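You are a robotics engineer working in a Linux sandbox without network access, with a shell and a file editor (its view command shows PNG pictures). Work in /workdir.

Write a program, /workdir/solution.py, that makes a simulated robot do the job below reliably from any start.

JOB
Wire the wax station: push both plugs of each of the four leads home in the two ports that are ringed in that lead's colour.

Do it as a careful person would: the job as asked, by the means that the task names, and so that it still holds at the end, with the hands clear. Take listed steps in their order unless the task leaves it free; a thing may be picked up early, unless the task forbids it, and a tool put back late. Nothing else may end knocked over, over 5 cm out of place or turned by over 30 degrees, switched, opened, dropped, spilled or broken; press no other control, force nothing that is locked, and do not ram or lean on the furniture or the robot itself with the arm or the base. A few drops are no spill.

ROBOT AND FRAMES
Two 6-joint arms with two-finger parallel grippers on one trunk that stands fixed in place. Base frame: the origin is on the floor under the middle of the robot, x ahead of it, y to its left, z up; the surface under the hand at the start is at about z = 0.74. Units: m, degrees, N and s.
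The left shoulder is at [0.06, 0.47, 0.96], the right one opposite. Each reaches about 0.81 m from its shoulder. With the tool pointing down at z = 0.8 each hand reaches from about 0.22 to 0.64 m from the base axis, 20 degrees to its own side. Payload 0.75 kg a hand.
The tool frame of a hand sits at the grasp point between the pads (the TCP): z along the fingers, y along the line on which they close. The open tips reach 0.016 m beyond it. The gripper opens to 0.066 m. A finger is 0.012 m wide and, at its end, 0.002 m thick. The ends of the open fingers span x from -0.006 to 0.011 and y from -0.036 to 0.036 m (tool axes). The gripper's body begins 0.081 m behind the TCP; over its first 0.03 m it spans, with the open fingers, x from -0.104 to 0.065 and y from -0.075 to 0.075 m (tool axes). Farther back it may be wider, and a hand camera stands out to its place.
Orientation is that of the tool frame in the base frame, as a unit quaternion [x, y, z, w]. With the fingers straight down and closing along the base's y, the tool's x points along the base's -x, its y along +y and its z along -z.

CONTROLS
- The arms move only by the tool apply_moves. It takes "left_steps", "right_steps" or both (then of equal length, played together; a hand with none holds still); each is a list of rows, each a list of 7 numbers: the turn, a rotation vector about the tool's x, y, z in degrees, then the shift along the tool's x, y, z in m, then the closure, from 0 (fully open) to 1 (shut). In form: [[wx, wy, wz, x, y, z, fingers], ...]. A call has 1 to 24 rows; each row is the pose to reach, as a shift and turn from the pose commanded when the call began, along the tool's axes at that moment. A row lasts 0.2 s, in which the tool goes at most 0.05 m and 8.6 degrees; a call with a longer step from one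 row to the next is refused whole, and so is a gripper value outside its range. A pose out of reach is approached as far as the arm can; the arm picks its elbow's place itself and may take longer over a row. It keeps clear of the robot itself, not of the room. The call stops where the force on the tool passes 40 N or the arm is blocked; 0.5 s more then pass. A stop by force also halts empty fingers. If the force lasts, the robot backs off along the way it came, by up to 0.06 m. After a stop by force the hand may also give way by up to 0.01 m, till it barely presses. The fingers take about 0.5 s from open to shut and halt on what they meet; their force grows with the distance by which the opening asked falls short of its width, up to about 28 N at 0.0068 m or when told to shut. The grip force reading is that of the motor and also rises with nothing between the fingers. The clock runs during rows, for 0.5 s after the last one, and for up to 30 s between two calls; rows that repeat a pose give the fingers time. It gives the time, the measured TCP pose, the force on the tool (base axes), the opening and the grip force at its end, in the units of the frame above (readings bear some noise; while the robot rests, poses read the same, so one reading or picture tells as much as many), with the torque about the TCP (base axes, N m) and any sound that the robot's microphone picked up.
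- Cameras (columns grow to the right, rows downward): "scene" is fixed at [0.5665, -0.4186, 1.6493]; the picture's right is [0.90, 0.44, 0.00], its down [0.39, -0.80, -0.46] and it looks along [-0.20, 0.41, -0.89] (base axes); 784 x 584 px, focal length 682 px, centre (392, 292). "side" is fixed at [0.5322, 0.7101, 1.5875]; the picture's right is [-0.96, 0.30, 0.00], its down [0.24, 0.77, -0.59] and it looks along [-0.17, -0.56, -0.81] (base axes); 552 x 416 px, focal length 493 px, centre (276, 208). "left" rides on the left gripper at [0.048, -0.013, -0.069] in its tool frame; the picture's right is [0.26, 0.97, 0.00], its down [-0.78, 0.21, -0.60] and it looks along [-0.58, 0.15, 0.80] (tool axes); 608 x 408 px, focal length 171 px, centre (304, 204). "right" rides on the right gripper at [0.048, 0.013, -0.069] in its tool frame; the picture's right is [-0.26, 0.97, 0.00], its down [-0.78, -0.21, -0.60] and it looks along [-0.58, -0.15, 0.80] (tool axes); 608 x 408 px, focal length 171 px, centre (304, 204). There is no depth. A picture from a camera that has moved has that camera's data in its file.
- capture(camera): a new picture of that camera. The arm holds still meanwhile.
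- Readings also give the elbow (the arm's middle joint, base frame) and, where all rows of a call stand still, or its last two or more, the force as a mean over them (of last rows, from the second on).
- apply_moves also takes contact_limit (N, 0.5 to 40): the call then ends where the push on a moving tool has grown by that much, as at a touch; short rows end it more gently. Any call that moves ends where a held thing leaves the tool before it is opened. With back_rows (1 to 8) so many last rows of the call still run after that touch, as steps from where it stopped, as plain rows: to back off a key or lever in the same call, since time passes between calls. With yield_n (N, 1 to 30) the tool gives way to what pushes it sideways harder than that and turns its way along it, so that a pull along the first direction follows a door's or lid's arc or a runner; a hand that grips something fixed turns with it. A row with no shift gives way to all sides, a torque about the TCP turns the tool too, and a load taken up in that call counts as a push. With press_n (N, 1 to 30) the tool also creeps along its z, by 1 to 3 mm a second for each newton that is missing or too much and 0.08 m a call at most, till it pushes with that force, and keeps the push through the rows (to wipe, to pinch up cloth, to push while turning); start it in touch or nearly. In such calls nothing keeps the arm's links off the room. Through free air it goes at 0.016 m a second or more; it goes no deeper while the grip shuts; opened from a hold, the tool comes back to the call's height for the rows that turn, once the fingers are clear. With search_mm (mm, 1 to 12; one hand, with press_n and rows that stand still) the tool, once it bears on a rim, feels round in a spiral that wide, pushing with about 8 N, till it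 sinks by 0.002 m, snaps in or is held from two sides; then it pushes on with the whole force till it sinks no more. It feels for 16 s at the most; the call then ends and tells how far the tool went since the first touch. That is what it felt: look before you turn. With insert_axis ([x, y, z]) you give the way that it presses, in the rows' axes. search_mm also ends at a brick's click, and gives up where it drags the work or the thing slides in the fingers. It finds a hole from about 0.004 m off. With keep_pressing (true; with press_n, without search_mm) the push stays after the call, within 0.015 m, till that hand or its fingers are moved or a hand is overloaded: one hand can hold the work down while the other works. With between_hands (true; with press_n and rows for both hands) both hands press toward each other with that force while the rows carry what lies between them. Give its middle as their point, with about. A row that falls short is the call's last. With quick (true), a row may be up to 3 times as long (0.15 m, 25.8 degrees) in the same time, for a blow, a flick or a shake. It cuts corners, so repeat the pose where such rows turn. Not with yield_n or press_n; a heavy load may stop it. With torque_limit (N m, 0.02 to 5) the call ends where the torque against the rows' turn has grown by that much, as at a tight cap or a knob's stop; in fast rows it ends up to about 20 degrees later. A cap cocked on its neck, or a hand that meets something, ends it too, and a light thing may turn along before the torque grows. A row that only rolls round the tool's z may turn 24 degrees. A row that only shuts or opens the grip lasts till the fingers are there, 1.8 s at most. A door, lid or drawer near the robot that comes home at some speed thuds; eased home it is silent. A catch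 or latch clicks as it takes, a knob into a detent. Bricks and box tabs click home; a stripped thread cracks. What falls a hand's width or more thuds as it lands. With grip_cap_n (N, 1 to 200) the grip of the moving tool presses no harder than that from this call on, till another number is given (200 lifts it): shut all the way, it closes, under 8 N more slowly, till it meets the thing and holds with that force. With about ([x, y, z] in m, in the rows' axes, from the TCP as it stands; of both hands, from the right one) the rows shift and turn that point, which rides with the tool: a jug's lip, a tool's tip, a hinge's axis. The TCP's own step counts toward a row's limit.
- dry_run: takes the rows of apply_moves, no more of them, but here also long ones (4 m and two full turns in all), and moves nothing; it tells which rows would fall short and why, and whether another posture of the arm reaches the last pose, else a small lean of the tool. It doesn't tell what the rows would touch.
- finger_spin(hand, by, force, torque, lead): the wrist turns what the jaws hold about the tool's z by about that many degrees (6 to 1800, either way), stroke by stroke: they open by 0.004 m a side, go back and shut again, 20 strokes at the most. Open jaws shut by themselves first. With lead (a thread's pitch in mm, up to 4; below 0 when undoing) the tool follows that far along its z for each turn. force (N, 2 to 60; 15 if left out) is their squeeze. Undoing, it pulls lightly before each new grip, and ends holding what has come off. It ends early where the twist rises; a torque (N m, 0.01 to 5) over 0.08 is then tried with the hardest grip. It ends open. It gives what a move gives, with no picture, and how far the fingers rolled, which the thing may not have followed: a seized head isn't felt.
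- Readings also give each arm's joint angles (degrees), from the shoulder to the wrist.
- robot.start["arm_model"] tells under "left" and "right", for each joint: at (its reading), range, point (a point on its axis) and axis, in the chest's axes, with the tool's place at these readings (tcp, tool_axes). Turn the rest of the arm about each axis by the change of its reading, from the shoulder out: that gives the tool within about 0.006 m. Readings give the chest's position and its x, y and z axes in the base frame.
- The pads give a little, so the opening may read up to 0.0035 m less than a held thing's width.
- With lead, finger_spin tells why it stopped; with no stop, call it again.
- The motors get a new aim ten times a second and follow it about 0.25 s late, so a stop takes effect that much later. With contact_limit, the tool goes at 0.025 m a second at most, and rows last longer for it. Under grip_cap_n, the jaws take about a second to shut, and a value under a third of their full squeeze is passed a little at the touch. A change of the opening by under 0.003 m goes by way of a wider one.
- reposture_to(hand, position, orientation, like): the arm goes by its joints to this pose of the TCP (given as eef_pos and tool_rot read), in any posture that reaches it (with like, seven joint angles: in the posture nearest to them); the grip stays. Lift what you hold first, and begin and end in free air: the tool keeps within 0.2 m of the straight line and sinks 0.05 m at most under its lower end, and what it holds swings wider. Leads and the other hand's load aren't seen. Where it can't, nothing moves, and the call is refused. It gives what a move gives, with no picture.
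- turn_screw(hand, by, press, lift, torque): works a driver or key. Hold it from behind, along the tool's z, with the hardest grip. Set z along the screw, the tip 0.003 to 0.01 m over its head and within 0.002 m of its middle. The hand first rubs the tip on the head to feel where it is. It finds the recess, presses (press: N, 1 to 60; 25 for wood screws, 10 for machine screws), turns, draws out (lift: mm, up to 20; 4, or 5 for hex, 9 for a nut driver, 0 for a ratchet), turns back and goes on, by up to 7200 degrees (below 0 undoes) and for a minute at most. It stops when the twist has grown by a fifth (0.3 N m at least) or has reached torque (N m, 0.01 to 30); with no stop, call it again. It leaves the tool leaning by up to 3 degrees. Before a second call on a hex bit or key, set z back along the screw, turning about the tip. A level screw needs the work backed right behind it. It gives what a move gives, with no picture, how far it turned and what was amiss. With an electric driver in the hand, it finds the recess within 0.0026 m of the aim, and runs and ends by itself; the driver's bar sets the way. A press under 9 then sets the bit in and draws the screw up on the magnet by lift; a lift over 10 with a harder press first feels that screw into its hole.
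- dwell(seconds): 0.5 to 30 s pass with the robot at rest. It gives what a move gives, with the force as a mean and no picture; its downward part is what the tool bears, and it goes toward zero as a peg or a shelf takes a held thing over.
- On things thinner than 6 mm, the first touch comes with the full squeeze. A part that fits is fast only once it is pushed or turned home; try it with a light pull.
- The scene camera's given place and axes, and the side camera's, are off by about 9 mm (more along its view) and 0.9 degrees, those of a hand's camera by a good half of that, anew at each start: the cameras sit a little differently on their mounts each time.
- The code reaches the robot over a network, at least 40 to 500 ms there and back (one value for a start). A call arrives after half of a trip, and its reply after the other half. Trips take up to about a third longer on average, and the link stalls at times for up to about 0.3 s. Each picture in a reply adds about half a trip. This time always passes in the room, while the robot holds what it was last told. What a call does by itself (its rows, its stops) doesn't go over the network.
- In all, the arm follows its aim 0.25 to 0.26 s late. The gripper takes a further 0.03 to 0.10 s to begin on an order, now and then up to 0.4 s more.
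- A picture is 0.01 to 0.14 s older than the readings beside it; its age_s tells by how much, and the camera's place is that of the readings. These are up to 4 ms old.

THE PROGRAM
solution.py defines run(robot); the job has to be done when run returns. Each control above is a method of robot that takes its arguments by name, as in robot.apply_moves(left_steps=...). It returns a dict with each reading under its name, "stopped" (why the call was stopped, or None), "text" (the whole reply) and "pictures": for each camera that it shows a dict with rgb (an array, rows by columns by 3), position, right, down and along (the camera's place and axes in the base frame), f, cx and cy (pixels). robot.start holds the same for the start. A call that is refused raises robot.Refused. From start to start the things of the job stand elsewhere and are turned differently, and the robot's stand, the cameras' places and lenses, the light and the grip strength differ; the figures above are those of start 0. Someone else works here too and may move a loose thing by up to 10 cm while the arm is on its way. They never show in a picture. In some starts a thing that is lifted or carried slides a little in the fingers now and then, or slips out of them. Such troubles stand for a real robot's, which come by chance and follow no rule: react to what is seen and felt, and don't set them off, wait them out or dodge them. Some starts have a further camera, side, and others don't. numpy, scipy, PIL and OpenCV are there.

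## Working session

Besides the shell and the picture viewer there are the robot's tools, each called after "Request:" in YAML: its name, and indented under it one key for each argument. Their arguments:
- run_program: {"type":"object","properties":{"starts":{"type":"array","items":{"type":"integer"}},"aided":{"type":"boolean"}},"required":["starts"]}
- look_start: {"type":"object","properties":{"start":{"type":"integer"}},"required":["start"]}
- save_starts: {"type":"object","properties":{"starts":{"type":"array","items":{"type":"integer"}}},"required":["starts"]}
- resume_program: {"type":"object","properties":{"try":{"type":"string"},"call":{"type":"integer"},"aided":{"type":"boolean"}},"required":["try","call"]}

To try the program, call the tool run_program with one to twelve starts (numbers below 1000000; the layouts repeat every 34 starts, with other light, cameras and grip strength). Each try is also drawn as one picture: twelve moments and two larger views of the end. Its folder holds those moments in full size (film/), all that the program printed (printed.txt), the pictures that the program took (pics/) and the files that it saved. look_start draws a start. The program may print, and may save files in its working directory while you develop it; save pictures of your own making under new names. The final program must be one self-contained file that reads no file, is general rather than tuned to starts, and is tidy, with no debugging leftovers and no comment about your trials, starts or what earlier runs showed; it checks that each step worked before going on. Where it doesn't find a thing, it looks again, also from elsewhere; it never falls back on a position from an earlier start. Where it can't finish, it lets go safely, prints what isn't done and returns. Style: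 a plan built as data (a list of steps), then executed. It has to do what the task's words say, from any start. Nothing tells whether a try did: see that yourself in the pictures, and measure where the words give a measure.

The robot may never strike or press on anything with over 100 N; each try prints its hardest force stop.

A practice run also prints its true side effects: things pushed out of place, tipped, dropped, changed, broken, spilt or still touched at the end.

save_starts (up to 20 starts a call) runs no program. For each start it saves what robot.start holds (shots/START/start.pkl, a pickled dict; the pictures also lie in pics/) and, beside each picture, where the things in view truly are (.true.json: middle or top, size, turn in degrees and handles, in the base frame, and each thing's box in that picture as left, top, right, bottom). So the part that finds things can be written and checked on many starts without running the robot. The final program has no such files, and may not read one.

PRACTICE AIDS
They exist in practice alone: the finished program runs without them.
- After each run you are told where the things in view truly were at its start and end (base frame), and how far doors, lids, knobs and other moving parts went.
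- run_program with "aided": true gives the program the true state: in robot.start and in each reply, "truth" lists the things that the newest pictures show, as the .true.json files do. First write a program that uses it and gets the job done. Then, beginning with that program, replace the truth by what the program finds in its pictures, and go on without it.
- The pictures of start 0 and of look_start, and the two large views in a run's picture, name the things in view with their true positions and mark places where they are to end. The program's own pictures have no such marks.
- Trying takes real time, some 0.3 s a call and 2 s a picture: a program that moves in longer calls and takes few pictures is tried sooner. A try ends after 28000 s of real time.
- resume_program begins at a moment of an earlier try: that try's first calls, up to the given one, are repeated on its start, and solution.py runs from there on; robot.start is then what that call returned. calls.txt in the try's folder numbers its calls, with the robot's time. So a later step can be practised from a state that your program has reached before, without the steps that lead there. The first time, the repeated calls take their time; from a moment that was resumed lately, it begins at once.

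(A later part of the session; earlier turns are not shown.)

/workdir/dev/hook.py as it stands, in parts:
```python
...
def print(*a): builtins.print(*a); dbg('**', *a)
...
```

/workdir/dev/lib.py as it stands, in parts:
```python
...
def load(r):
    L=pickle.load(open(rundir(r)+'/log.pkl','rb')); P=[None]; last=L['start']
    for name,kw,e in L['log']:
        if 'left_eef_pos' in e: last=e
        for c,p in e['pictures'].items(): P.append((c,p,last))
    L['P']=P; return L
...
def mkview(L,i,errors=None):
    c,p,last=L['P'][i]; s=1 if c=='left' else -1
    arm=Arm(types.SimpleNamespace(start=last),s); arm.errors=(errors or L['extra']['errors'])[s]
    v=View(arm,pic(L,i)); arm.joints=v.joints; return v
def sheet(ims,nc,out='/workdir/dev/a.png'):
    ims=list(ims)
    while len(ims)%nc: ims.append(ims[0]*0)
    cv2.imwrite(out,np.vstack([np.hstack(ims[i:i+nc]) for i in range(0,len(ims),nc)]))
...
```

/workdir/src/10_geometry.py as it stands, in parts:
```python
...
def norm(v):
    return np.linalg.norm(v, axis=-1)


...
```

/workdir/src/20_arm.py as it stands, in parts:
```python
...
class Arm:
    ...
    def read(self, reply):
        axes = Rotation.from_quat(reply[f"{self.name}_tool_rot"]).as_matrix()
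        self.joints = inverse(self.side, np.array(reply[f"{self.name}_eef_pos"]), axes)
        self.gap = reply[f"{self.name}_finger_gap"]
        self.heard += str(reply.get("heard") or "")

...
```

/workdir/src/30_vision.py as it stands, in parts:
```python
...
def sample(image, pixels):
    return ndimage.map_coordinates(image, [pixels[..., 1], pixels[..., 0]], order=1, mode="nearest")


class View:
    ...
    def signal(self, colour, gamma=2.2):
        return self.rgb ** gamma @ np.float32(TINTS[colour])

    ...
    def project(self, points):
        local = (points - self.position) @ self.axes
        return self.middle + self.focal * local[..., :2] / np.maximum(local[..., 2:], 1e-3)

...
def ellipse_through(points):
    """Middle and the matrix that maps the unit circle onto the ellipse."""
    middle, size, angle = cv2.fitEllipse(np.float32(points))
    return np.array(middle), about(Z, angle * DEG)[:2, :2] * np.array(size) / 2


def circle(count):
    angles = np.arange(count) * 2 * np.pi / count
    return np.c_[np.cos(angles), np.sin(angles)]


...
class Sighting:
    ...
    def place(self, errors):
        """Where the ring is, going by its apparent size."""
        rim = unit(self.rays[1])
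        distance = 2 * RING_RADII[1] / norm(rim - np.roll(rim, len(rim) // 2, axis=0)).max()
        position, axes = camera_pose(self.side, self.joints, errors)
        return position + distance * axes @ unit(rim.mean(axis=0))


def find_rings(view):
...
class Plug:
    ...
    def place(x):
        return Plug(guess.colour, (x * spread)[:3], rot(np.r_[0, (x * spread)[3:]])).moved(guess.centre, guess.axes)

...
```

```bash
cd /workdir && cat src/60_job.py
```

```text
# ---------------------------------------------------------------- the job

# Poses of the left hand from which the rings are sighted, mirrored for the right: x, y, z, yaw, tilt.
PARK = (0.32, 0.45, 1.02, 0, 0)
SURVEYS = [
    [(0.44, 0.40, 0.97, 0, 25), (0.36, 0.22, 0.92, 0, 40), (0.36, 0.13, 0.83, 90, 40), (0.36, 0.05, 0.92, 90, 5),
     (0.44, -0.03, 0.97, 0, 40), (0.36, 0.05, 0.87, -90, 5), (0.43, 0.13, 0.92, 0, 25), PARK],
    [(0.40, y, 0.90, 10, 22) for y in (0.48, 0.36, 0.24, 0.12, 0.02)] + [PARK],
    [(0.38, y, 0.87, -40, 20) for y in (0.55, 0.42, 0.30, 0.18, 0.06)] + [PARK]]
# Places (x, y) looked at in search of plugs, and the camera's distance from them.
SEARCHES = [([(0.30, 0.42), (0.44, 0.42), (0.44, 0.14), (0.30, 0.14)], 0.26),
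            ([(0.36, 0.58), (0.24, 0.30), (0.48, 0.30), (0.38, 0.20), (0.48, 0.06), (0.24, 0.06)], 0.19)]
# Shifts across the port (left, up) at which the pin is offered to it, and the forces of a push.
NUDGES = np.array([(0, 0), (0, 0), (0, 0.0015), (0, -0.0015), (0.0015, 0), (-0.0015, 0)])
FORCES = (4, 8, 12, 16, 20, 24, 28, 32, 36)
# How far the readings advance, and rise, for each newton of a push on something that does not yield.
ARM_GIVE, ARM_RISE = 0.0001, 0.00004
TOW_FORCE, HELD_BACK = 25, 0.02
HOPELESS = 5.0
MOST_TRIES, MOST_TOWS, MOST_SEARCHES, MOST_PLANS = 12, 4, 4, 200


def departures(*sizes):
    """Starts for fit_plug: the guess itself, and both ways by each size, or twice that, in its own direction."""
    return np.r_[np.zeros((1, 5)), [way * row for row in np.diag(sizes) if row.any() for way in (1, -1, 2, -2)]]


class Job:
    """Builds plans, as lists of (step, arguments...), from what is known so far, and carries them out."""

    def __init__(self, robot):
        self.robot = robot
        self.arms = {side: Arm(robot, side) for side in NAMES}
        self.row = Row(self.arms)
        self.table = Table(self.row)
        self.views, self.past, self.tries, self.snagged = [], [], Counter(), set()
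        self.busy, self.under_way = 1, None

    # ---- plans

    def next_plan(self):
        """The next list of steps; empty once all is done, or nothing more can be."""
        ports = self.row.ports
        if not ports:
            return self.plan_survey()
        self.listen()
        if any(port.state == "unsure" for port in ports):
            return self.inspections("unsure")
        if self.missing() and not self.tries["search"]:
            return self.plan_search()
        move = min(filter(None, map(self.lead_move, HUES)), key=self.patience, default=None)
        if move is None:
            return self.plan_search() or self.plan_last_check()
        if not move.plug.fresh:
            return [(self.review, move.plug, 0.0)]
        if move.tail is not None and not move.tail.plug.fresh:
            return [(self.review, move.tail.plug, 0.09)]
        return self.plan_move(move)

    def inspections(self, state):
        return [(self.inspect, port) for port in self.row.ports[::self.busy] if port.state == state]

    def plan_last_check(self):
        """The hand first goes well clear, since a lead that hangs on a finger may tug at a plug as it comes off."""
        steps = self.inspections("pushed")
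        return steps and [(self.park, self.arms[self.busy])] + steps

    def plan_survey(self):
        self.tries["survey"] += 1
        if self.tries["survey"] > len(SURVEYS):
            return []
        poses = SURVEYS[self.tries["survey"] - 1]
        sightings = [(self.sight, arm, pose) for arm in self.arms.values() for pose in poses]
        return sightings + [(self.calibrate,)] + self.search_steps(*SEARCHES[0])

    def plan_search(self):
        if not self.missing() or self.tries["search"] >= MOST_SEARCHES:
            return []
        self.tries["search"] += 1
        return self.search_steps(*SEARCHES[(self.tries["search"] - 1) % len(SEARCHES)])

    def search_steps(self, places, distance):
        return [(self.search, x, side * y, distance) for side in (self.busy, -self.busy) for x, y in places]

    def plan_move(self, move):
        take = [(self.begin, move), (self.hover, move), (self.grasp, move)]
        finish = [(self.let_go, move.arm), (self.inspect, move.port, move)]
        if move.port.filled and move.tail is None and (move.port.snapped or self.tries[move.port, "press"] % 3):
            return take + [(self.press, move, move.port)] + finish
        take += [(self.draw_out if move.port.filled else self.lift, move)]
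        if move.tail is not None:
            take += [(self.tow, move)]
        if move.kind == "lay":
            return take + [(self.lay_down, move.arm, move.port), (self.let_go, move.arm)]
        return take + [(self.seat, move)] + finish

    def lead_move(self, colour):
        """The best next move for one lead, if it needs any.

        A plug that has towed towards the middle of the row is laid down: on its way back it would hook other leads.
        """
        loose, seated = self.table.loose(colour), self.row.seated(colour)
        plugs = list(loose)
        if len(loose + seated) == 1 and (loose or self.tries["search"] >= MOST_SEARCHES):
            plugs.append(self.table.hidden_end(*loose, *seated))
        plugs.sort(key=lambda plug: -plug.centre[1])
        moves = [best_move(self.table, plug, port, self.past) if plug in loose else Move(np.inf, plug, port)
                 for plug, port in zip(plugs, self.row.free(colour))]
        if self.tries[colour, "tow"] < MOST_TOWS:
            for move in moves:
                move.stuck = move.cost > HOPELESS or move.port in self.snagged or boxed_in(self.table, move.plug)
            for move, other in itertools.permutations(moves, 2):
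                move.tail = other if other.stuck or overshoot(other.plug, other.port) > 0.05 else None
        tail = next((move for move in moves if move.stuck), None)
        for port in self.row.ports:
            if port.colour == colour and (port.state == "loose" or port.filled and tail):
                moves.append(replace(self.port_move(port), tail=tail, cost=HOPELESS * bool(tail)))
        for move in moves:
            if move.tail and move.tail.port is self.row.outer([move.port, move.tail.port]):
                move.roll = None
        moves = [move for move in moves if np.isfinite(move.cost) and self.tries[move.port] < MOST_TRIES]
        return min(moves, key=self.drawbacks, default=None)

    def drawbacks(self, move):
        """What speaks against a move among those for its lead. The plug for the outer port goes first."""
        if move.port.filled:
            return move.cost
        inner = move.port is not self.row.outer(self.row.free(move.port.colour))
        return (move.cost + 3 * inner + 0.2 * (move.arm.side != self.busy) + 5 * move.stuck
                + 8 * self.table.crowding(move.plug, patch((6, 27), (0.75, 6)), own_from=0.01))

    def patience(self, move):
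        """How well a move can wait. A lead that is half done or bars the ports goes first."""
        colour = move.port.colour
        nearest = min(map(self.row.distance, self.table.loose(colour)), default=0)
        pressing = self.row.seated(colour) or nearest <= 0.05
        return (10 * nearest + 0.5 * move.cost + 0.2 * (not move.plug.fresh)
                + (0 if pressing else 2.5 + hindrance(self.table, colour)))

    def port_move(self, port):
        """The best way to take hold of the plug in a port."""
        (cost, roll), arm = min(((seating(self.table, arm, port, BEST_GRIP.hold), arm) for arm in self.arms.values()),
                                key=lambda pair: pair[0][0])
        return Move(cost, port.plug(), port, arm, replace(BEST_GRIP, roll=roll, press=0.0), roll)

    def missing(self):
        return any(len(self.table.loose(port.colour)) < len(self.row.free(port.colour))
                   for port in self.row.ports if not port.filled and self.tries[port] < MOST_TRIES)

    def execute(self, plan):
        """Runs the steps in turn; after a setback it frees the hands and leaves the rest."""
        for step, *arguments in plan:
            try:
                step(*arguments)
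            except (Setback, self.robot.Refused) as reason:
                print(f"Step '{step.__name__}' failed: {reason}.")
                if step != self.sight and step != self.search:
                    return self.recover(isinstance(reason, Snag))

    def recover(self, snagged):
        """Puts down what is held. A snagged plug goes back where it lay, so that its lead is slack again."""
        move, self.under_way = self.under_way, None
        if move is None or move.arm.closure < 0.9:
            return
        if snagged:
            self.snagged.add(move.port)
        if move.arm.hold is not None and move.arm.gap > EMPTY_GAP:
            back = snagged and move.plug.centre[2] < self.row.table + PORT_HEIGHT / 2
            self.execute([(self.set_down, move.arm, move.plug, move.grip.roll) if back
                          else (self.lay_down, move.arm, move.port)])
        self.execute([(self.let_go, move.arm)])

    # ---- moving and looking

    def station(self, arm, pose):
        x, y, z, yaw, tilt = pose
        return np.array([x, arm.side * y, z]), attitude(arm.side * yaw * DEG, tilt * DEG)

    def travel(self, arm, position, axes, gap=None):
        goal = arm.solve(position, axes)
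        if not np.isfinite(goal).all():
            raise Setback(f"out of the {arm.name} arm's reach")
        arm.follow(route(self.table, arm, goal, max(arm.gap, gap or 0))[1:], gap)
        if arm.hold is not None and norm(arm.pose()[0] - position) > HELD_BACK:
            arm.sag = np.zeros(6)
            raise Snag("the lead holds the plug back")

    def park(self, arm):
        position, axes = self.station(arm, PARK)
        if norm(arm.pose()[0] - position) > 0.05:
            self.travel(arm, position, axes)

    def go(self, arm, position, axes, gap=None):
        """Takes a hand to a pose, with the other one out of its way."""
        self.park(self.arms[-arm.side])
        self.busy = arm.side
        self.travel(arm, position, axes, gap)

    def look(self, arm):
        view = arm.look()
        self.row.note(view)
        return view

    def sight(self, arm, pose):
        self.go(arm, *self.station(arm, pose), gap=0.0)
        self.views.append(self.look(arm))

    def calibrate(self):
        if not self.row.discover():
            raise Setback("not all rings are in sight")
        self.row.calibrate(reach=0.06)
        self.row.calibrate()
        for view in self.views:
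            view.locate()
            self.table.study(view)

    def look_down(self, target, distance):
        options = [(*viewpoint(self.table, arm, target, distance), arm) for arm in self.arms.values()]
        cost, position, axes, arm = min(options, key=lambda option: option[0] + 0.5 * (option[3].side != self.busy))
        if not np.isfinite(cost):
            raise Setback("no hand can look there")
        self.go(arm, position, axes, gap=OPEN_GAP)
        self.table.study(self.look(arm))

    def search(self, x, y, distance):
        if self.missing():
            self.look_down(np.array([x, y, self.row.table]), distance)

    def review(self, plug, behind):
        """Sees afresh how a plug lies, and what lies round it, with the view centred so far behind it."""
        self.table.plugs.remove(plug)
        self.look_down(plug.centre - behind * plug.axes[:, 0], 0.19 + behind / 3)

    # ---- handling a plug

    def begin(self, move):
        """Counts the try, and marks all that it may disturb to be seen again."""
        print(f"{move.port.colour.capitalize()} plug, {move.arm.name} hand: {move.kind} it.")
        self.under_way = move
        self.past.append(move)
        self.tries[move.port] += 1
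        self.tries["search"] = 0
        for plug in self.table.plugs:
            plug.fresh = False
        for port in self.row.ports:
            port.state = "pushed" if port.state == "home" else port.state
        self.row.calibrate()

    def hover(self, move):
        """Stops just over the plug and sees exactly how it lies."""
        arm, grip, thought = move.arm, move.grip, move.plug
        self.go(arm, *tool_pose(thought, grip.hold, grip.roll, HOVER), gap=grip.gap)
        view = self.look(arm)
        if move.port.filled:
            move.plug = self.find_seated(move.port, view)
            return
        fits = fit_loose_plug(view, thought, view.clear(), starts=departures(0.005, 0.004, 0, 0, 0))
        plug, sureness = max(fits, key=lambda fit: fit[1])
        if sureness < 0.46:
            self.table.doubts.append(thought)
            raise Setback("the plug is not where it was")
        self.table.plugs.remove(thought)
        plug = right_way_round(view, plug, view.clear())
        if (norm((plug.centre - thought.centre)[:2]) > 0.015 or plug.axes[:, 0] @ thought.axes[:, 0] < 0.85
                or squeeze(self.table, grip.gap, tool_pose(plug, grip.hold, grip.roll)) > 1):
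            self.table.plugs.append(plug)
            raise Setback("the plug lies otherwise than it seemed")
        move.plug = plug

    def grasp(self, move):
        arm, grip = move.arm, move.grip
        press = np.clip(grip.press + self.row.table + PLUG_RADIUS - move.plug.centre[2], 0, grip.press)
        above, on = (tool_pose(move.plug, grip.hold, grip.roll, height) for height in (0.015, -press))
        down = unit(on[0] - above[0])
        arm.settle(*above, down, within=0.0012)
        arm.advance(*on, down, rows=3)
        arm.grip(0.0)
        if not (0.0095 < arm.gap < 0.0135 if move.kind == "seat" else arm.gap > EMPTY_GAP):
            if not move.port.filled:
                self.table.plugs.append(replace(move.plug, fresh=False))
            raise Setback("the fingers did not close on the plug alone")
        held = move.plug.seen_from(*arm.pose())
        along, across = unit(held.axes[:, 0] * [1, 0, 1]), grip.hold.axes[:, 1]
        arm.hold = Plug(held.colour, held.centre * [1, 0, 1], np.c_[along, across, np.cross(along, across)])

    def lift(self, move):
        """Draws the plug back from under whatever lies on its nose, and up."""
        back = -0.012 * frame_along(move.plug.axes[:, 0])[:, 0]
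        tight = squeeze(self.table, move.arm.gap, (move.arm.pose()[0] + back + HOVER / 2 * Z, move.arm.pose()[1]))
        move.arm.rise(HOVER, 0.0 if tight else back)
        move.arm.held()

    def tow(self, move):
        """Draws the lead's other plug out from under what lies across it, as far as it comes along easily."""
        arm, tail = move.arm, move.tail.plug
        self.tries[move.port.colour, "tow"] += 1
        self.snagged.discard(move.tail.port)
        goal = arm.solve(*towing_pose(self.table, arm, move.tail))
        arm.follow(route(self.table, arm, goal, arm.gap)[1:], free=False, may_stop=True, contact_limit=TOW_FORCE)
        end = towed(self.table, tail, arm.held().centre)
        tail.centre, tail.axes = end.centre, end.axes

    def lay_down(self, arm, port):
        self.set_down(arm, best_spot(self.table, arm, port), 0.0)

    def set_down(self, arm, spot, roll):
        self.go(arm, *tool_pose(spot, arm.hold, roll, HOVER))
        arm.advance(*tool_pose(spot, arm.hold, roll), -Z, rows=4)
        self.table.plugs.append(replace(spot, fresh=False))

    def let_go(self, arm):
        arm.hold = None
        arm.relax()
        arm.grip(OPEN_GAP)
        arm.rise(HOVER)

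    # ---- seating a plug

    def listen(self):
        """What was heard since last asked. After a pop, any plug may have come out."""
        heard = ""
        for arm in self.arms.values():
            heard, arm.heard = heard + arm.heard, ""
        for port in self.row.ports:
            if port.filled and "pop" in heard:
                port.state, port.snapped = "unsure", False
        return heard

    def find_held(self, arm, view):
        """Sees how the plug really lies between the fingers."""
        plug, share = fit_plug(view, arm.held(), (0.003, 0.0005, 0.0018, 0.12, 0.04),
                               view.clear(fingers=(-arm.side,)), departures(0.005, 0, 0.003, 10 * DEG, 0))
        if share < 0.36 or arm.gap < 0.008:
            raise Setback("the plug does not lie well in the fingers")
        arm.hold = plug.seen_from(*arm.pose())
        return plug

    def find_port(self, port, view, plug):
        """The port as this picture shows it, beside the plug."""
        return replace(port, position=port.position + ring_offset(view, port, view.clear(plugs=[plug])))

    def find_seated(self, port, view):
        """Sees from above how a port's plug sits, and sets the port's state by that.

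        Each press that leaves it no deeper makes a small gap likelier to be an error of sight.
        """
        self.listen()
        seen, clear = self.find_port(port, view, port.plug()), view.clear()
        plug, share = fit_plug(view, seen.plug(-0.001), (0.004, 0.001, 0.0007, 0.08, 0.08), clear,
                               departures(0.004, 0, 0, 0, 4 * DEG))
        if share < 0.5 and fill(view, seen.plug(-0.003), clear) < 0.5:
            port.state, port.snapped = "empty", False
            raise Setback(f"a {port.colour} port is empty")
        allowed = min(0.0003 + 0.0005 * self.tries[port, "press"], 0.0025 if port.snapped else 0.0012)
        home = port.snapped if share < 0.35 else -seen.gauge(plug)[0] < allowed
        port.state = "home" if home else "loose"
        return seen.plug() if share < 0.35 else plug

    def choose_roll(self, move, rolls):
        cost, move.roll = seating(self.table, move.arm, move.port, move.arm.hold, rolls)
        if not np.isfinite(cost):
            raise Setback("the plug cannot be seated as it lies in the fingers")

    def seat(self, move):
        """Lines the pin up with the port by sight and presses it in; after a miss it tries a little aside."""
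        arm, port = move.arm, move.port
        for nudge in NUDGES:
            self.choose_roll(move, ROLLS)
            self.go(arm, *tool_pose(port.plug(-ARRIVAL), arm.hold, move.roll))
            view = self.look(arm)
            target = self.find_port(port, view, self.find_held(arm, view))
            target.position = target.position + frame_along(target.axis)[:, 1:] @ nudge
            self.choose_roll(move, np.array([move.roll]))
            port.state = "unsure"
            self.offer(move, target)
            if self.press(move, target):
                return
            self.draw_out(move)
        raise Snag("the plug does not go in")

    def offer(self, move, target):
        """Brings the tip of the pin to the port's mouth in short steps. If it strays, it aims off and starts over."""
        arm, aim = move.arm, replace(target)
        for _ in range(3):
            poses = [tool_pose(aim.plug(-PINS[aim.colour] - short), arm.hold, move.roll)
                     for short in (0.012, 0.009, 0.006, 0.003, 0.0)]
            arm.settle(*poses[0], aim.axis, within=0.0015)
            for pose in poses[1:-1]:
                arm.creep(*pose, aim.axis)
            arm.advance(*poses[-1], aim.axis)
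            _, astray = target.gauge(arm.held())
            if norm(astray) < 0.0013:
                return
            aim.position = aim.position - 0.6 * astray

    def press(self, move, target):
        """Presses harder and harder till the plug snaps home, steering it back if it cocks.

        Tells whether the pin is in the port.
        """
        arm, port, aim = move.arm, move.port, replace(target)
        self.listen()
        port.state = "unsure"
        depth = start = target.gauge(arm.held())[0]
        for force in FORCES:
            arm.advance(*tool_pose(aim.plug(depth), arm.hold, move.roll), aim.axis, force)
            depth, astray = target.gauge(arm.held())
            if "snap" in self.listen():
                arm.advance(*tool_pose(aim.plug(depth), arm.hold, move.roll), aim.axis, force)
                port.snapped = True
                break
            outside = target is not port and depth < 0.003 - PINS[port.colour]
            unyielding = force > 30 or force > 10 and depth - start < ARM_GIVE * force
            if outside and (unyielding or norm(astray) > 0.0045):
                return False
            if depth > 0.003 or norm(astray) > 0.006:
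                break
            astray = astray - ARM_RISE * force * Z
            aim.position = target.position - unit(astray) * np.clip(1.5 * (norm(astray) - 0.0008), 0, 0.003)
        self.tries[port, "press"] += 1
        return True

    def draw_out(self, move):
        """Draws the pin straight out of the port, or off the face."""
        arm, port = move.arm, move.port
        self.listen()
        port.state, port.snapped = "unsure", False
        for force in (0, 0, 6, 12, 18, 18, 18, 18):
            if port.gauge(arm.held())[0] < -PINS[port.colour] - 0.003:
                port.state, arm.heard = "empty", ""
                return
            arm.advance(arm.pose()[0] - 0.007 * port.axis, arm.pose()[1], -port.axis, force)
        arm.hold = None
        raise Setback("the plug sticks in the port")

    def inspect(self, port, just_left=None):
        """Checks from above that a port's plug is home."""
        move, port.state = just_left or self.port_move(port), "pushed"
        if not just_left:
            self.go(move.arm, *tool_pose(move.plug, move.grip.hold, move.roll, HOVER), gap=OPEN_GAP)
        self.find_seated(port, move.arm.look())
        if port.state != "home":
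            raise Setback(f"a {port.colour} plug is loose")
        if just_left:
            port.state = "pushed"

    def report(self):
        undone = [port for port in self.row.ports if port.state != "home"]
        if not self.row.ports:
            print("Not done: the ports were not found, so no lead is wired.")
        elif not undone:
            print("Done: all eight plugs are home.")
        for port in undone:
            print(f"Not done: no plug is seen home in the {port.colour} port at y = {port.position[1]:.2f} m.")


def run(robot):
    job = Job(robot)
    for _ in range(MOST_PLANS):
        plan = job.next_plan()
        if not plan:
            break
        job.execute(plan)
    for arm in job.arms.values():
        job.execute([(job.park, arm), (arm.grip, FULL_GAP)])
    job.report()
```

```bash
cd /workdir && cat dev/lib.py dev/lg.py; ls runs/024_start237 runs/024_start237/pics | head -40; python3 dev/lg.py 024_start237 0.62 4 - 0 1 2 3 4 5 6 7 8 9 10 11 12 13 14 15
```

```text
import sys,glob,pickle,types,os
import numpy as np, cv2
np.set_printoptions(precision=4,suppress=True,linewidth=200)
exec(''.join(open(f).read() for f in sorted(glob.glob('/workdir/src/*.py'))))
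def rundir(r): return sorted(glob.glob(f'/workdir/runs/{r}*'))[0]
def load(r):
    L=pickle.load(open(rundir(r)+'/log.pkl','rb')); P=[None]; last=L['start']
    for name,kw,e in L['log']:
        if 'left_eef_pos' in e: last=e
        for c,p in e['pictures'].items(): P.append((c,p,last))
    L['P']=P; return L
def pic(L,i):
    c,p,last=L['P'][i]; return dict(p,rgb=cv2.imdecode(p['rgb'],1))
def mkview(L,i,errors=None):
    c,p,last=L['P'][i]; s=1 if c=='left' else -1
    arm=Arm(types.SimpleNamespace(start=last),s); arm.errors=(errors or L['extra']['errors'])[s]
    v=View(arm,pic(L,i)); arm.joints=v.joints; return v
def sheet(ims,nc,out='/workdir/dev/a.png'):
    ims=list(ims)
    while len(ims)%nc: ims.append(ims[0]*0)
    cv2.imwrite(out,np.vstack([np.hstack(ims[i:i+nc]) for i in range(0,len(ims),nc)]))
def track(L):
    """commanded and measured joints after each move"""
    st=L['start']; cmd={}; out=[]
    def meas(e,h): return np.array(e[h+'_eef_pos']),Rotation.from_quat(e[h+'_tool_rot']).as_matrix()
    for h in ('left','right'): cmd[h]=meas(st,h)
    for i,(name,kw,e) in enumerate(L['log'],1):
        for h,s in (('left',1),('right',-1)):
            if name=='apply_moves' and h+'_steps' in kw:
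                r=np.array(kw[h+'_steps'][-1]); p,R=cmd[h]; cmd[h]=(p+R@r[3:6],R@rot(r[:3]*DEG))
                out.append(dict(i=i,s=s,aim=inverse(s,*cmd[h]),q=inverse(s,*meas(e,h)),F=np.array(e[h+'_force']),T=np.array(e[h+'_torque']),n=len(kw[h+'_steps'])))
    return out
def jac(s,q):
    p,R=forward(s,q); P,Rs=forward(s,q+1e-6*np.eye(6)); return np.r_[(P-p).T,Rotation.from_matrix(Rs@R.T).as_rotvec().T]/1e-6
def overlay(v,c,F,half=45,sc=4,label='',draw=True):
    m=np.round(v.project(c)).astype(int); im=(v.rgb[:,:,::-1]*255).astype(np.uint8); im=cv2.copyMakeBorder(im,half,half,half,half,0)
    m=np.clip(m,0,[607,407]); im=cv2.resize(im[m[1]:m[1]+2*half,m[0]:m[0]+2*half],None,fx=sc,fy=sc,interpolation=cv2.INTER_CUBIC)
    for S in (PLUG_BODY,PLUG_BOOT) if draw else ():
        uv=v.project(c+S@F.T); h=cv2.convexHull(np.float32((uv-m+half+0.5)*sc-0.5))
        cv2.polylines(im,[np.int32(h*16)],True,(255,0,255),1,cv2.LINE_AA,4)
    im=im[::-1,::-1].copy(); cv2.putText(im,label,(5,20),0,0.6,(0,255,255),2); return im
"""lg.py run scale ncol crop(x0,y0,x1,y1|-) picture numbers..."""
exec(open('/workdir/dev/lib.py').read())
L=load(sys.argv[1]); sc=float(sys.argv[2]); nc=int(sys.argv[3]); crop=sys.argv[4]; ims=[]
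idx=[k for a in sys.argv[5:] for k in (range(int(a.split('-')[0]),int(a.split('-')[1])+1) if '-' in a else [int(a)])]
for i in idx:
    n=L['P'][i][0]; im=pic(L,i)['rgb'][:,:,::-1]
    im=im[::-1,::-1] if n in('left','right') else cv2.resize(im,(608,408))
    if crop!='-': x0,y0,x1,y1=map(int,crop.split(',')); im=im[y0:y1,x0:x1]
    im=cv2.resize(im,None,fx=sc,fy=sc,interpolation=cv2.INTER_CUBIC if sc>1 else cv2.INTER_AREA)
    cv2.putText(im,str(i),(5,20),0,0.7,(0,255,255),2); ims.append(im)
sheet(ims,nc)
runs/024_start237:
calls.txt
dbg.txt
film
film.png
log.pkl
pics
printed.txt
solution.py

runs/024_start237/pics:
000_left.json
000_left.png
000_right.json
000_right.png
000_scene.json
000_scene.png
000_side.json
000_side.png
004_left.json
004_left.png
006_left.json
006_left.png
009_left.json
009_left.png
011_left.json
011_left.png
014_left.json
014_left.png
016_left.json
016_left.png
019_left.json
019_left.png
021_left.json
021_left.png
024_right.json
024_right.png
026_right.json
026_right.png
029_right.jsonTraceback (most recent call last):
  File "/workdir/dev/lg.py", line 6, in <module>
    n=L['P'][i][0]; im=pic(L,i)['rgb'][:,:,::-1]
      ~~~~~~~~~^^^
TypeError: 'NoneType' object is not subscriptable
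```

```bash
cd /workdir && python3 dev/lg.py 024_start237 0.7 4 - 1-16; cat > dev/sv.py <<'EOF'
"""sv.py run [n]: rings found in each survey picture"""
exec(open('/workdir/dev/lib.py').read())
L=load(sys.argv[1]); n=int(sys.argv[2]) if len(sys.argv)>2 else 16
zero={1:np.zeros(12),-1:np.zeros(12)}
for i in range(1,n+1):
    v=mkview(L,i,zero)
    print(i,v.arm.side,[(s.colour,np.round(s.place(zero[1])*1000).astype(int).tolist()) for s in find_rings(v)])
EOF
python3 dev/sv.py 024_start237 40
```

```text
1 1 [('red', [454, 253, 782])]
2 1 [('red', [455, 240, 794]), ('red', [440, -30, 787]), ('yellow', [453, 180, 792]), ('yellow', [446, 22, 785])]
3 1 [('red', [462, 233, 789]), ('yellow', [460, 175, 788])]
4 1 [('yellow', [460, 23, 792])]
5 1 [('yellow', [466, 189, 797]), ('yellow', [462, 35, 789])]
6 1 []
7 1 [('red', [463, 244, 797]), ('red', [450, -27, 788]), ('yellow', [460, 186, 795]), ('yellow', [453, 30, 789])]
8 1 []
9 -1 [('green', [462, -397, 789]), ('blue', [462, -266, 788])]
10 -1 [('red', [453, -12, 787]), ('yellow', [453, 46, 786]), ('green', [460, -394, 787]), ('blue', [455, -261, 790]), ('blue', [455, -125, 788])]
11 -1 [('blue', [465, -262, 787])]
12 -1 [('red', [467, -16, 786])]
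13 -1 [('red', [460, -16, 785]), ('blue', [462, -265, 787])]
14 -1 [('red', [460, -22, 790])]
15 -1 [('red', [459, -14, 786]), ('yellow', [462, 48, 781]), ('blue', [460, -264, 790]), ('blue', [463, -128, 783])]
16 -1 [('blue', [461, -272, 795])]
17 1 []
18 1 [('red', [453, 245, 788]), ('yellow', [450, 185, 786])]
19 1 [('red', [458, 243, 794]), ('yellow', [456, 183, 791])]
20 1 [('red', [462, 240, 798]), ('red', [452, -31, 787]), ('yellow', [460, 182, 796])]
21 1 [('red', [466, 240, 798]), ('red', [453, -28, 794]), ('yellow', [463, 181, 798]), ('yellow', [456, 28, 795])]
22 1 []
23 -1 [('green', [460, -396, 792])]
24 -1 [('green', [459, -393, 794]), ('blue', [460, -264, 791])]
25 -1 [('green', [462, -394, 791]), ('blue', [459, -263, 792]), ('blue', [461, -125, 788])]
26 -1 [('red', [461, -14, 786]), ('blue', [461, -263, 789])]
27 -1 [('red', [458, -15, 790]), ('yellow', [459, 41, 788]), ('blue', [461, -263, 789])]
28 -1 [('blue', [463, -271, 794])]
29 1 []
30 1 [('red', [447, 256, 788])]
31 1 [('yellow', [444, 35, 785])]
32 1 [('red', [445, -21, 792]), ('red', [463, 245, 795]), ('yellow', [451, 30, 790]), ('yellow', [460, 186, 794])]
33 1 [('yellow', [468, 186, 794]), ('green', [451, -83, 792])]
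34 1 []
35 -1 []
36 -1 []
37 -1 [('green', [460, -400, 792])]
38 -1 [('blue', [459, -268, 792])]
39 -1 [('green', [456, -75, 792]), ('blue', [459, -131, 790])]
40 -1 [('blue', [461, -272, 796])]
```

View /workdir/dev/a.png

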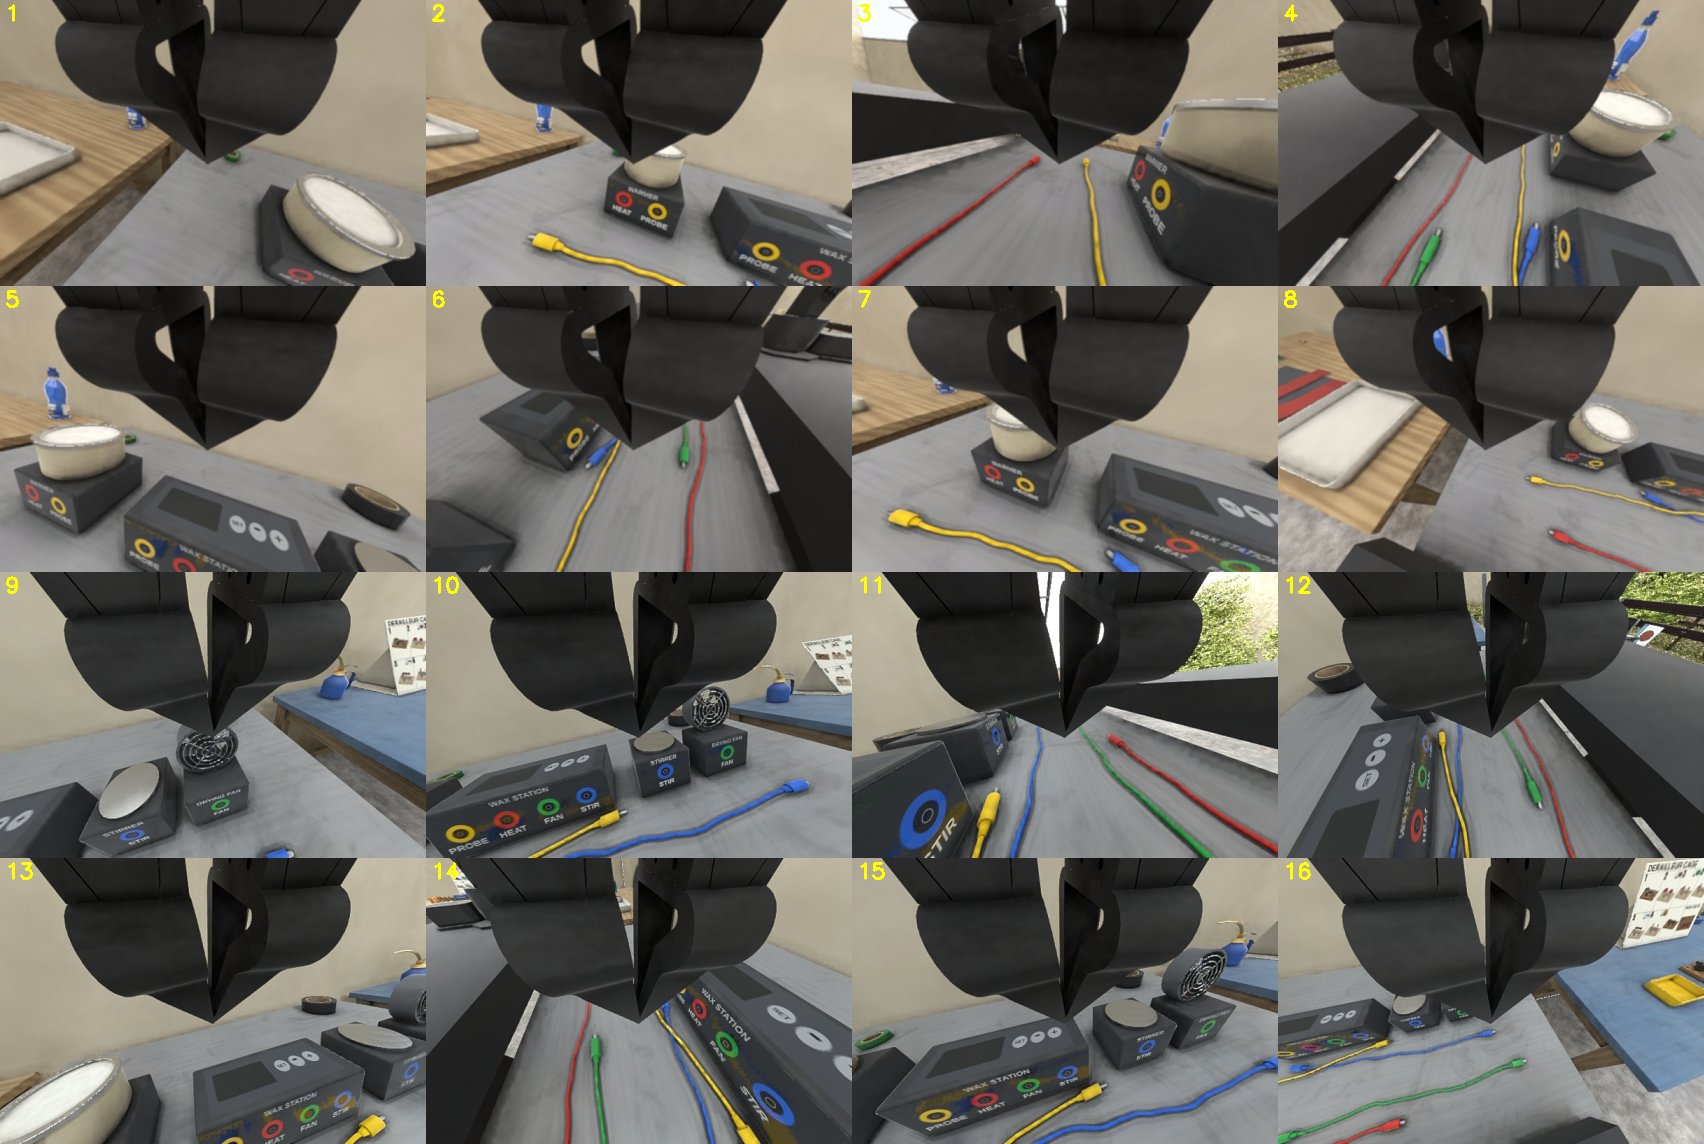

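```bash
cd /workdir && cat > dev/sv2.py <<'EOF'
exec(open('/workdir/dev/lib.py').read())
L=load(sys.argv[1]); colour=sys.argv[2]
zero={1:np.zeros(12),-1:np.zeros(12)}
ims=[]
for i in map(int,sys.argv[3:]):
    v=mkview(L,i,zero); mask=v.masks[colour]; signal=v.signal(colour)
    contours, tree = cv2.findContours(np.uint8(mask), cv2.RETR_CCOMP, cv2.CHAIN_APPROX_NONE)
    for k,contour in enumerate(contours):
        if not(tree[0,k,2]>=0 and tree[0,k,3]<0 and len(contour)>=24): continue
        middle, shape = ellipse_through(contour)
        spokes, scale = circle(24) @ shape.T, np.linspace(0.25, 1.4, 47)
        profile = sample(signal, middle + spokes[:, None] * scale[:, None])
        profile -= np.median(profile[:, (scale > 0.72) & (scale < 0.9)].max(axis=1)) / 2
        on, rows = profile > 0, np.arange(len(spokes))
        info=[i,np.round(middle),np.round(norm(shape.T),1),on[:,0].sum(),on[:,-1].sum(),(~on.any(axis=1)).sum()]
        if not(on[:, 0].any() or on[:, -1].any() or not on.any(axis=1).all()):
            first, last = on.argmax(axis=1), len(scale) - 1 - on[:, ::-1].argmax(axis=1)
            inner, outer = (scale[k] + (scale[k + step] - scale[k]) * profile[rows, k]/ (profile[rows, k] - profile[rows, k + step]) for k, step in ((first, -1), (last, 1)))
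            edges = middle + spokes * np.array([inner, outer])[..., None]
            m2, s2 = ellipse_through(edges[1])
            info+=[norm((edges[1] - m2) @ np.linalg.pinv(s2).T).std(),np.median(inner/outer),(inner/outer).std()]
        print(info)
        m=np.round(middle).astype(int); h=24
        def cut(a): return cv2.resize(cv2.copyMakeBorder(a,h,h,h,h,0)[m[1]:m[1]+2*h,m[0]:m[0]+2*h],None,fx=5,fy=5,interpolation=cv2.INTER_NEAREST)
        a=cut(np.uint8(v.rgb[:,:,::-1]*255)); b=cut(np.uint8(np.clip(signal/0.25,0,1)*255)); c=cut(np.uint8(mask)*255)
        ims.append(np.vstack([a,cv2.cvtColor(b,8),cv2.cvtColor(c,8)]))
sheet(ims,min(len(ims),7))
EOF
python3 dev/sv2.py 024_start237 green 10 12 13 14 15 26 27
```

```text
[10, array([177., 150.]), array([ 7.9, 11.3]), np.int64(0), np.int64(0), np.int64(0), np.float64(0.006826933174988716), np.float64(0.5968496276567483), np.float64(0.010357534822697245)]
```

View /workdir/dev/a.png

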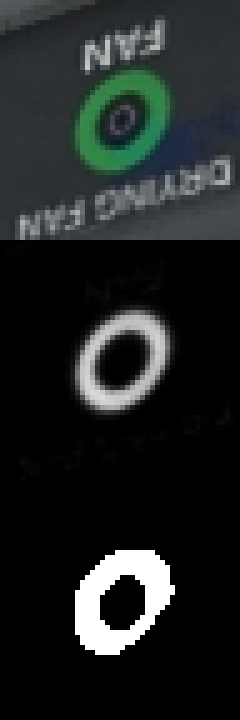

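```bash
cd /workdir && cat > dev/sv3.py <<'EOF'
exec(open('/workdir/dev/lib.py').read())
L=load(sys.argv[1]); colour=sys.argv[2]; P=np.array(eval(sys.argv[3]))/1000
ims=[]
for i in map(int,sys.argv[4:]):
    v=mkview(L,i); mask=v.masks[colour]; signal=v.signal(colour)
    m=np.round(v.project(P)).astype(int); h=24
    def cut(a): return cv2.resize(cv2.copyMakeBorder(a,h,h,h,h,0)[m[1]:m[1]+2*h,m[0]:m[0]+2*h],None,fx=5,fy=5,interpolation=cv2.INTER_NEAREST)
    a=cut(np.uint8(v.rgb[:,:,::-1]*255)); b=cut(np.uint8(np.clip(signal/0.25,0,1)*255)); c=cut(np.uint8(mask)*255)
    ims.append(np.vstack([a,cv2.cvtColor(b,8),cv2.cvtColor(c,8)]))
    pts=P+0.0118*np.c_[np.zeros(16),circle(16)]
    hsv=cv2.cvtColor(v.rgb,cv2.COLOR_RGB2HSV); px=v.project(pts)
    print(i); [print('  ',np.round(sample(hsv[...,k],px),2 if k else 0)) for k in range(3)]
sheet(ims,min(len(ims),7))
EOF
python3 dev/sv3.py 024_start237 green 458.7,-77.7,787.4 10 12 13 14 15 26 27
```

```text
Traceback (most recent call last):
  File "/workdir/dev/sv3.py", line 5, in <module>
    v=mkview(L,i); mask=v.masks[colour]; signal=v.signal(colour)
  File "<string>", line 16, in mkview
KeyError: 'extra'
```

View /workdir/dev/a.png

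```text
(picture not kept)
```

```bash
cd /workdir && sed -i 's/v=mkview(L,i); mask/v=mkview(L,i,E); mask/; s/^ims=\[\]/ims=[]; E={1:np.r_[np.array([0.9,-0.4,0.4,-1.7,0.7,-1.8])*DEG,-0.0015,-0.0011,0.0049,0,0,0],-1:np.r_[np.array([0,-0.4,0,0.4,1,0])*DEG,-0.0018,-0.0027,0.0046,0,0,0]}/' dev/sv3.py && python3 dev/sv3.py 024_start237 green 458.7,-77.7,787.4 10 12 13 14 15 26 27
```

```text
10
   [128. 134. 134. 134. 132. 134. 133. 134. 135. 134. 124. 127. 133. 130. 111. 116.]
   [0.64 0.7  0.69 0.69 0.69 0.69 0.68 0.68 0.75 0.76 0.62 0.63 0.68 0.64 0.62 0.6 ]
   [0.54 0.54 0.54 0.54 0.55 0.54 0.55 0.54 0.54 0.53 0.54 0.53 0.51 0.51 0.54 0.54]
12
   [133. 132. 101.  93. 108. 114. 116. 110. 122. 131. 133. 134. 133. 134. 134. 134.]
   [0.56 0.49 0.49 0.52 0.47 0.45 0.48 0.51 0.47 0.47 0.45 0.41 0.4  0.46 0.52 0.57]
   [0.54 0.54 0.57 0.57 0.56 0.55 0.56 0.57 0.57 0.53 0.51 0.53 0.53 0.53 0.53 0.54]
13
   [ 91.  90.  93.  98. 130. 132. 124. 110. 111. 131. 131. 126. 132. 132. 118. 101.]
   [0.65 0.65 0.62 0.59 0.56 0.57 0.51 0.53 0.52 0.52 0.48 0.47 0.5  0.52 0.48 0.56]
   [0.63 0.63 0.63 0.63 0.59 0.6  0.61 0.61 0.61 0.6  0.57 0.56 0.58 0.57 0.58 0.62]
14
   [124. 119. 133. 136. 136. 136. 134. 133. 127. 107. 109. 132. 134. 134. 133. 132.]
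   [0.6  0.57 0.7  0.76 0.77 0.78 0.69 0.66 0.63 0.63 0.6  0.62 0.62 0.62 0.65 0.65]
   [0.56 0.57 0.54 0.54 0.54 0.52 0.54 0.55 0.55 0.57 0.57 0.54 0.54 0.53 0.55 0.56]
15
   [133. 133. 129. 120. 113. 112. 114. 114. 114. 130. 133. 133. 132. 133. 132. 133.]
   [0.65 0.64 0.61 0.56 0.56 0.57 0.56 0.58 0.58 0.61 0.59 0.58 0.57 0.57 0.57 0.61]
   [0.57 0.56 0.56 0.56 0.58 0.57 0.58 0.57 0.58 0.55 0.55 0.54 0.53 0.54 0.55 0.56]
26
   [127. 127. 134. 135. 136. 136. 133. 133. 129. 112. 110. 129. 134. 134. 133. 133.]
   [0.62 0.63 0.73 0.78 0.79 0.76 0.68 0.68 0.65 0.6  0.59 0.61 0.63 0.62 0.64 0.66]
   [0.55 0.56 0.53 0.53 0.52 0.53 0.55 0.54 0.54 0.56 0.54 0.51 0.52 0.53 0.52 0.54]
27
   [125. 134. 134. 136. 139. 145. 138. 133. 133. 124. 109. 108. 119. 110. 109. 110.]
   [0.57 0.6  0.6  0.62 0.66 0.74 0.68 0.63 0.62 0.52 0.52 0.53 0.52 0.56 0.59 0.58]
   [0.57 0.57 0.57 0.57 0.57 0.56 0.58 0.58 0.57 0.57 0.58 0.57 0.56 0.57 0.58 0.59]
```

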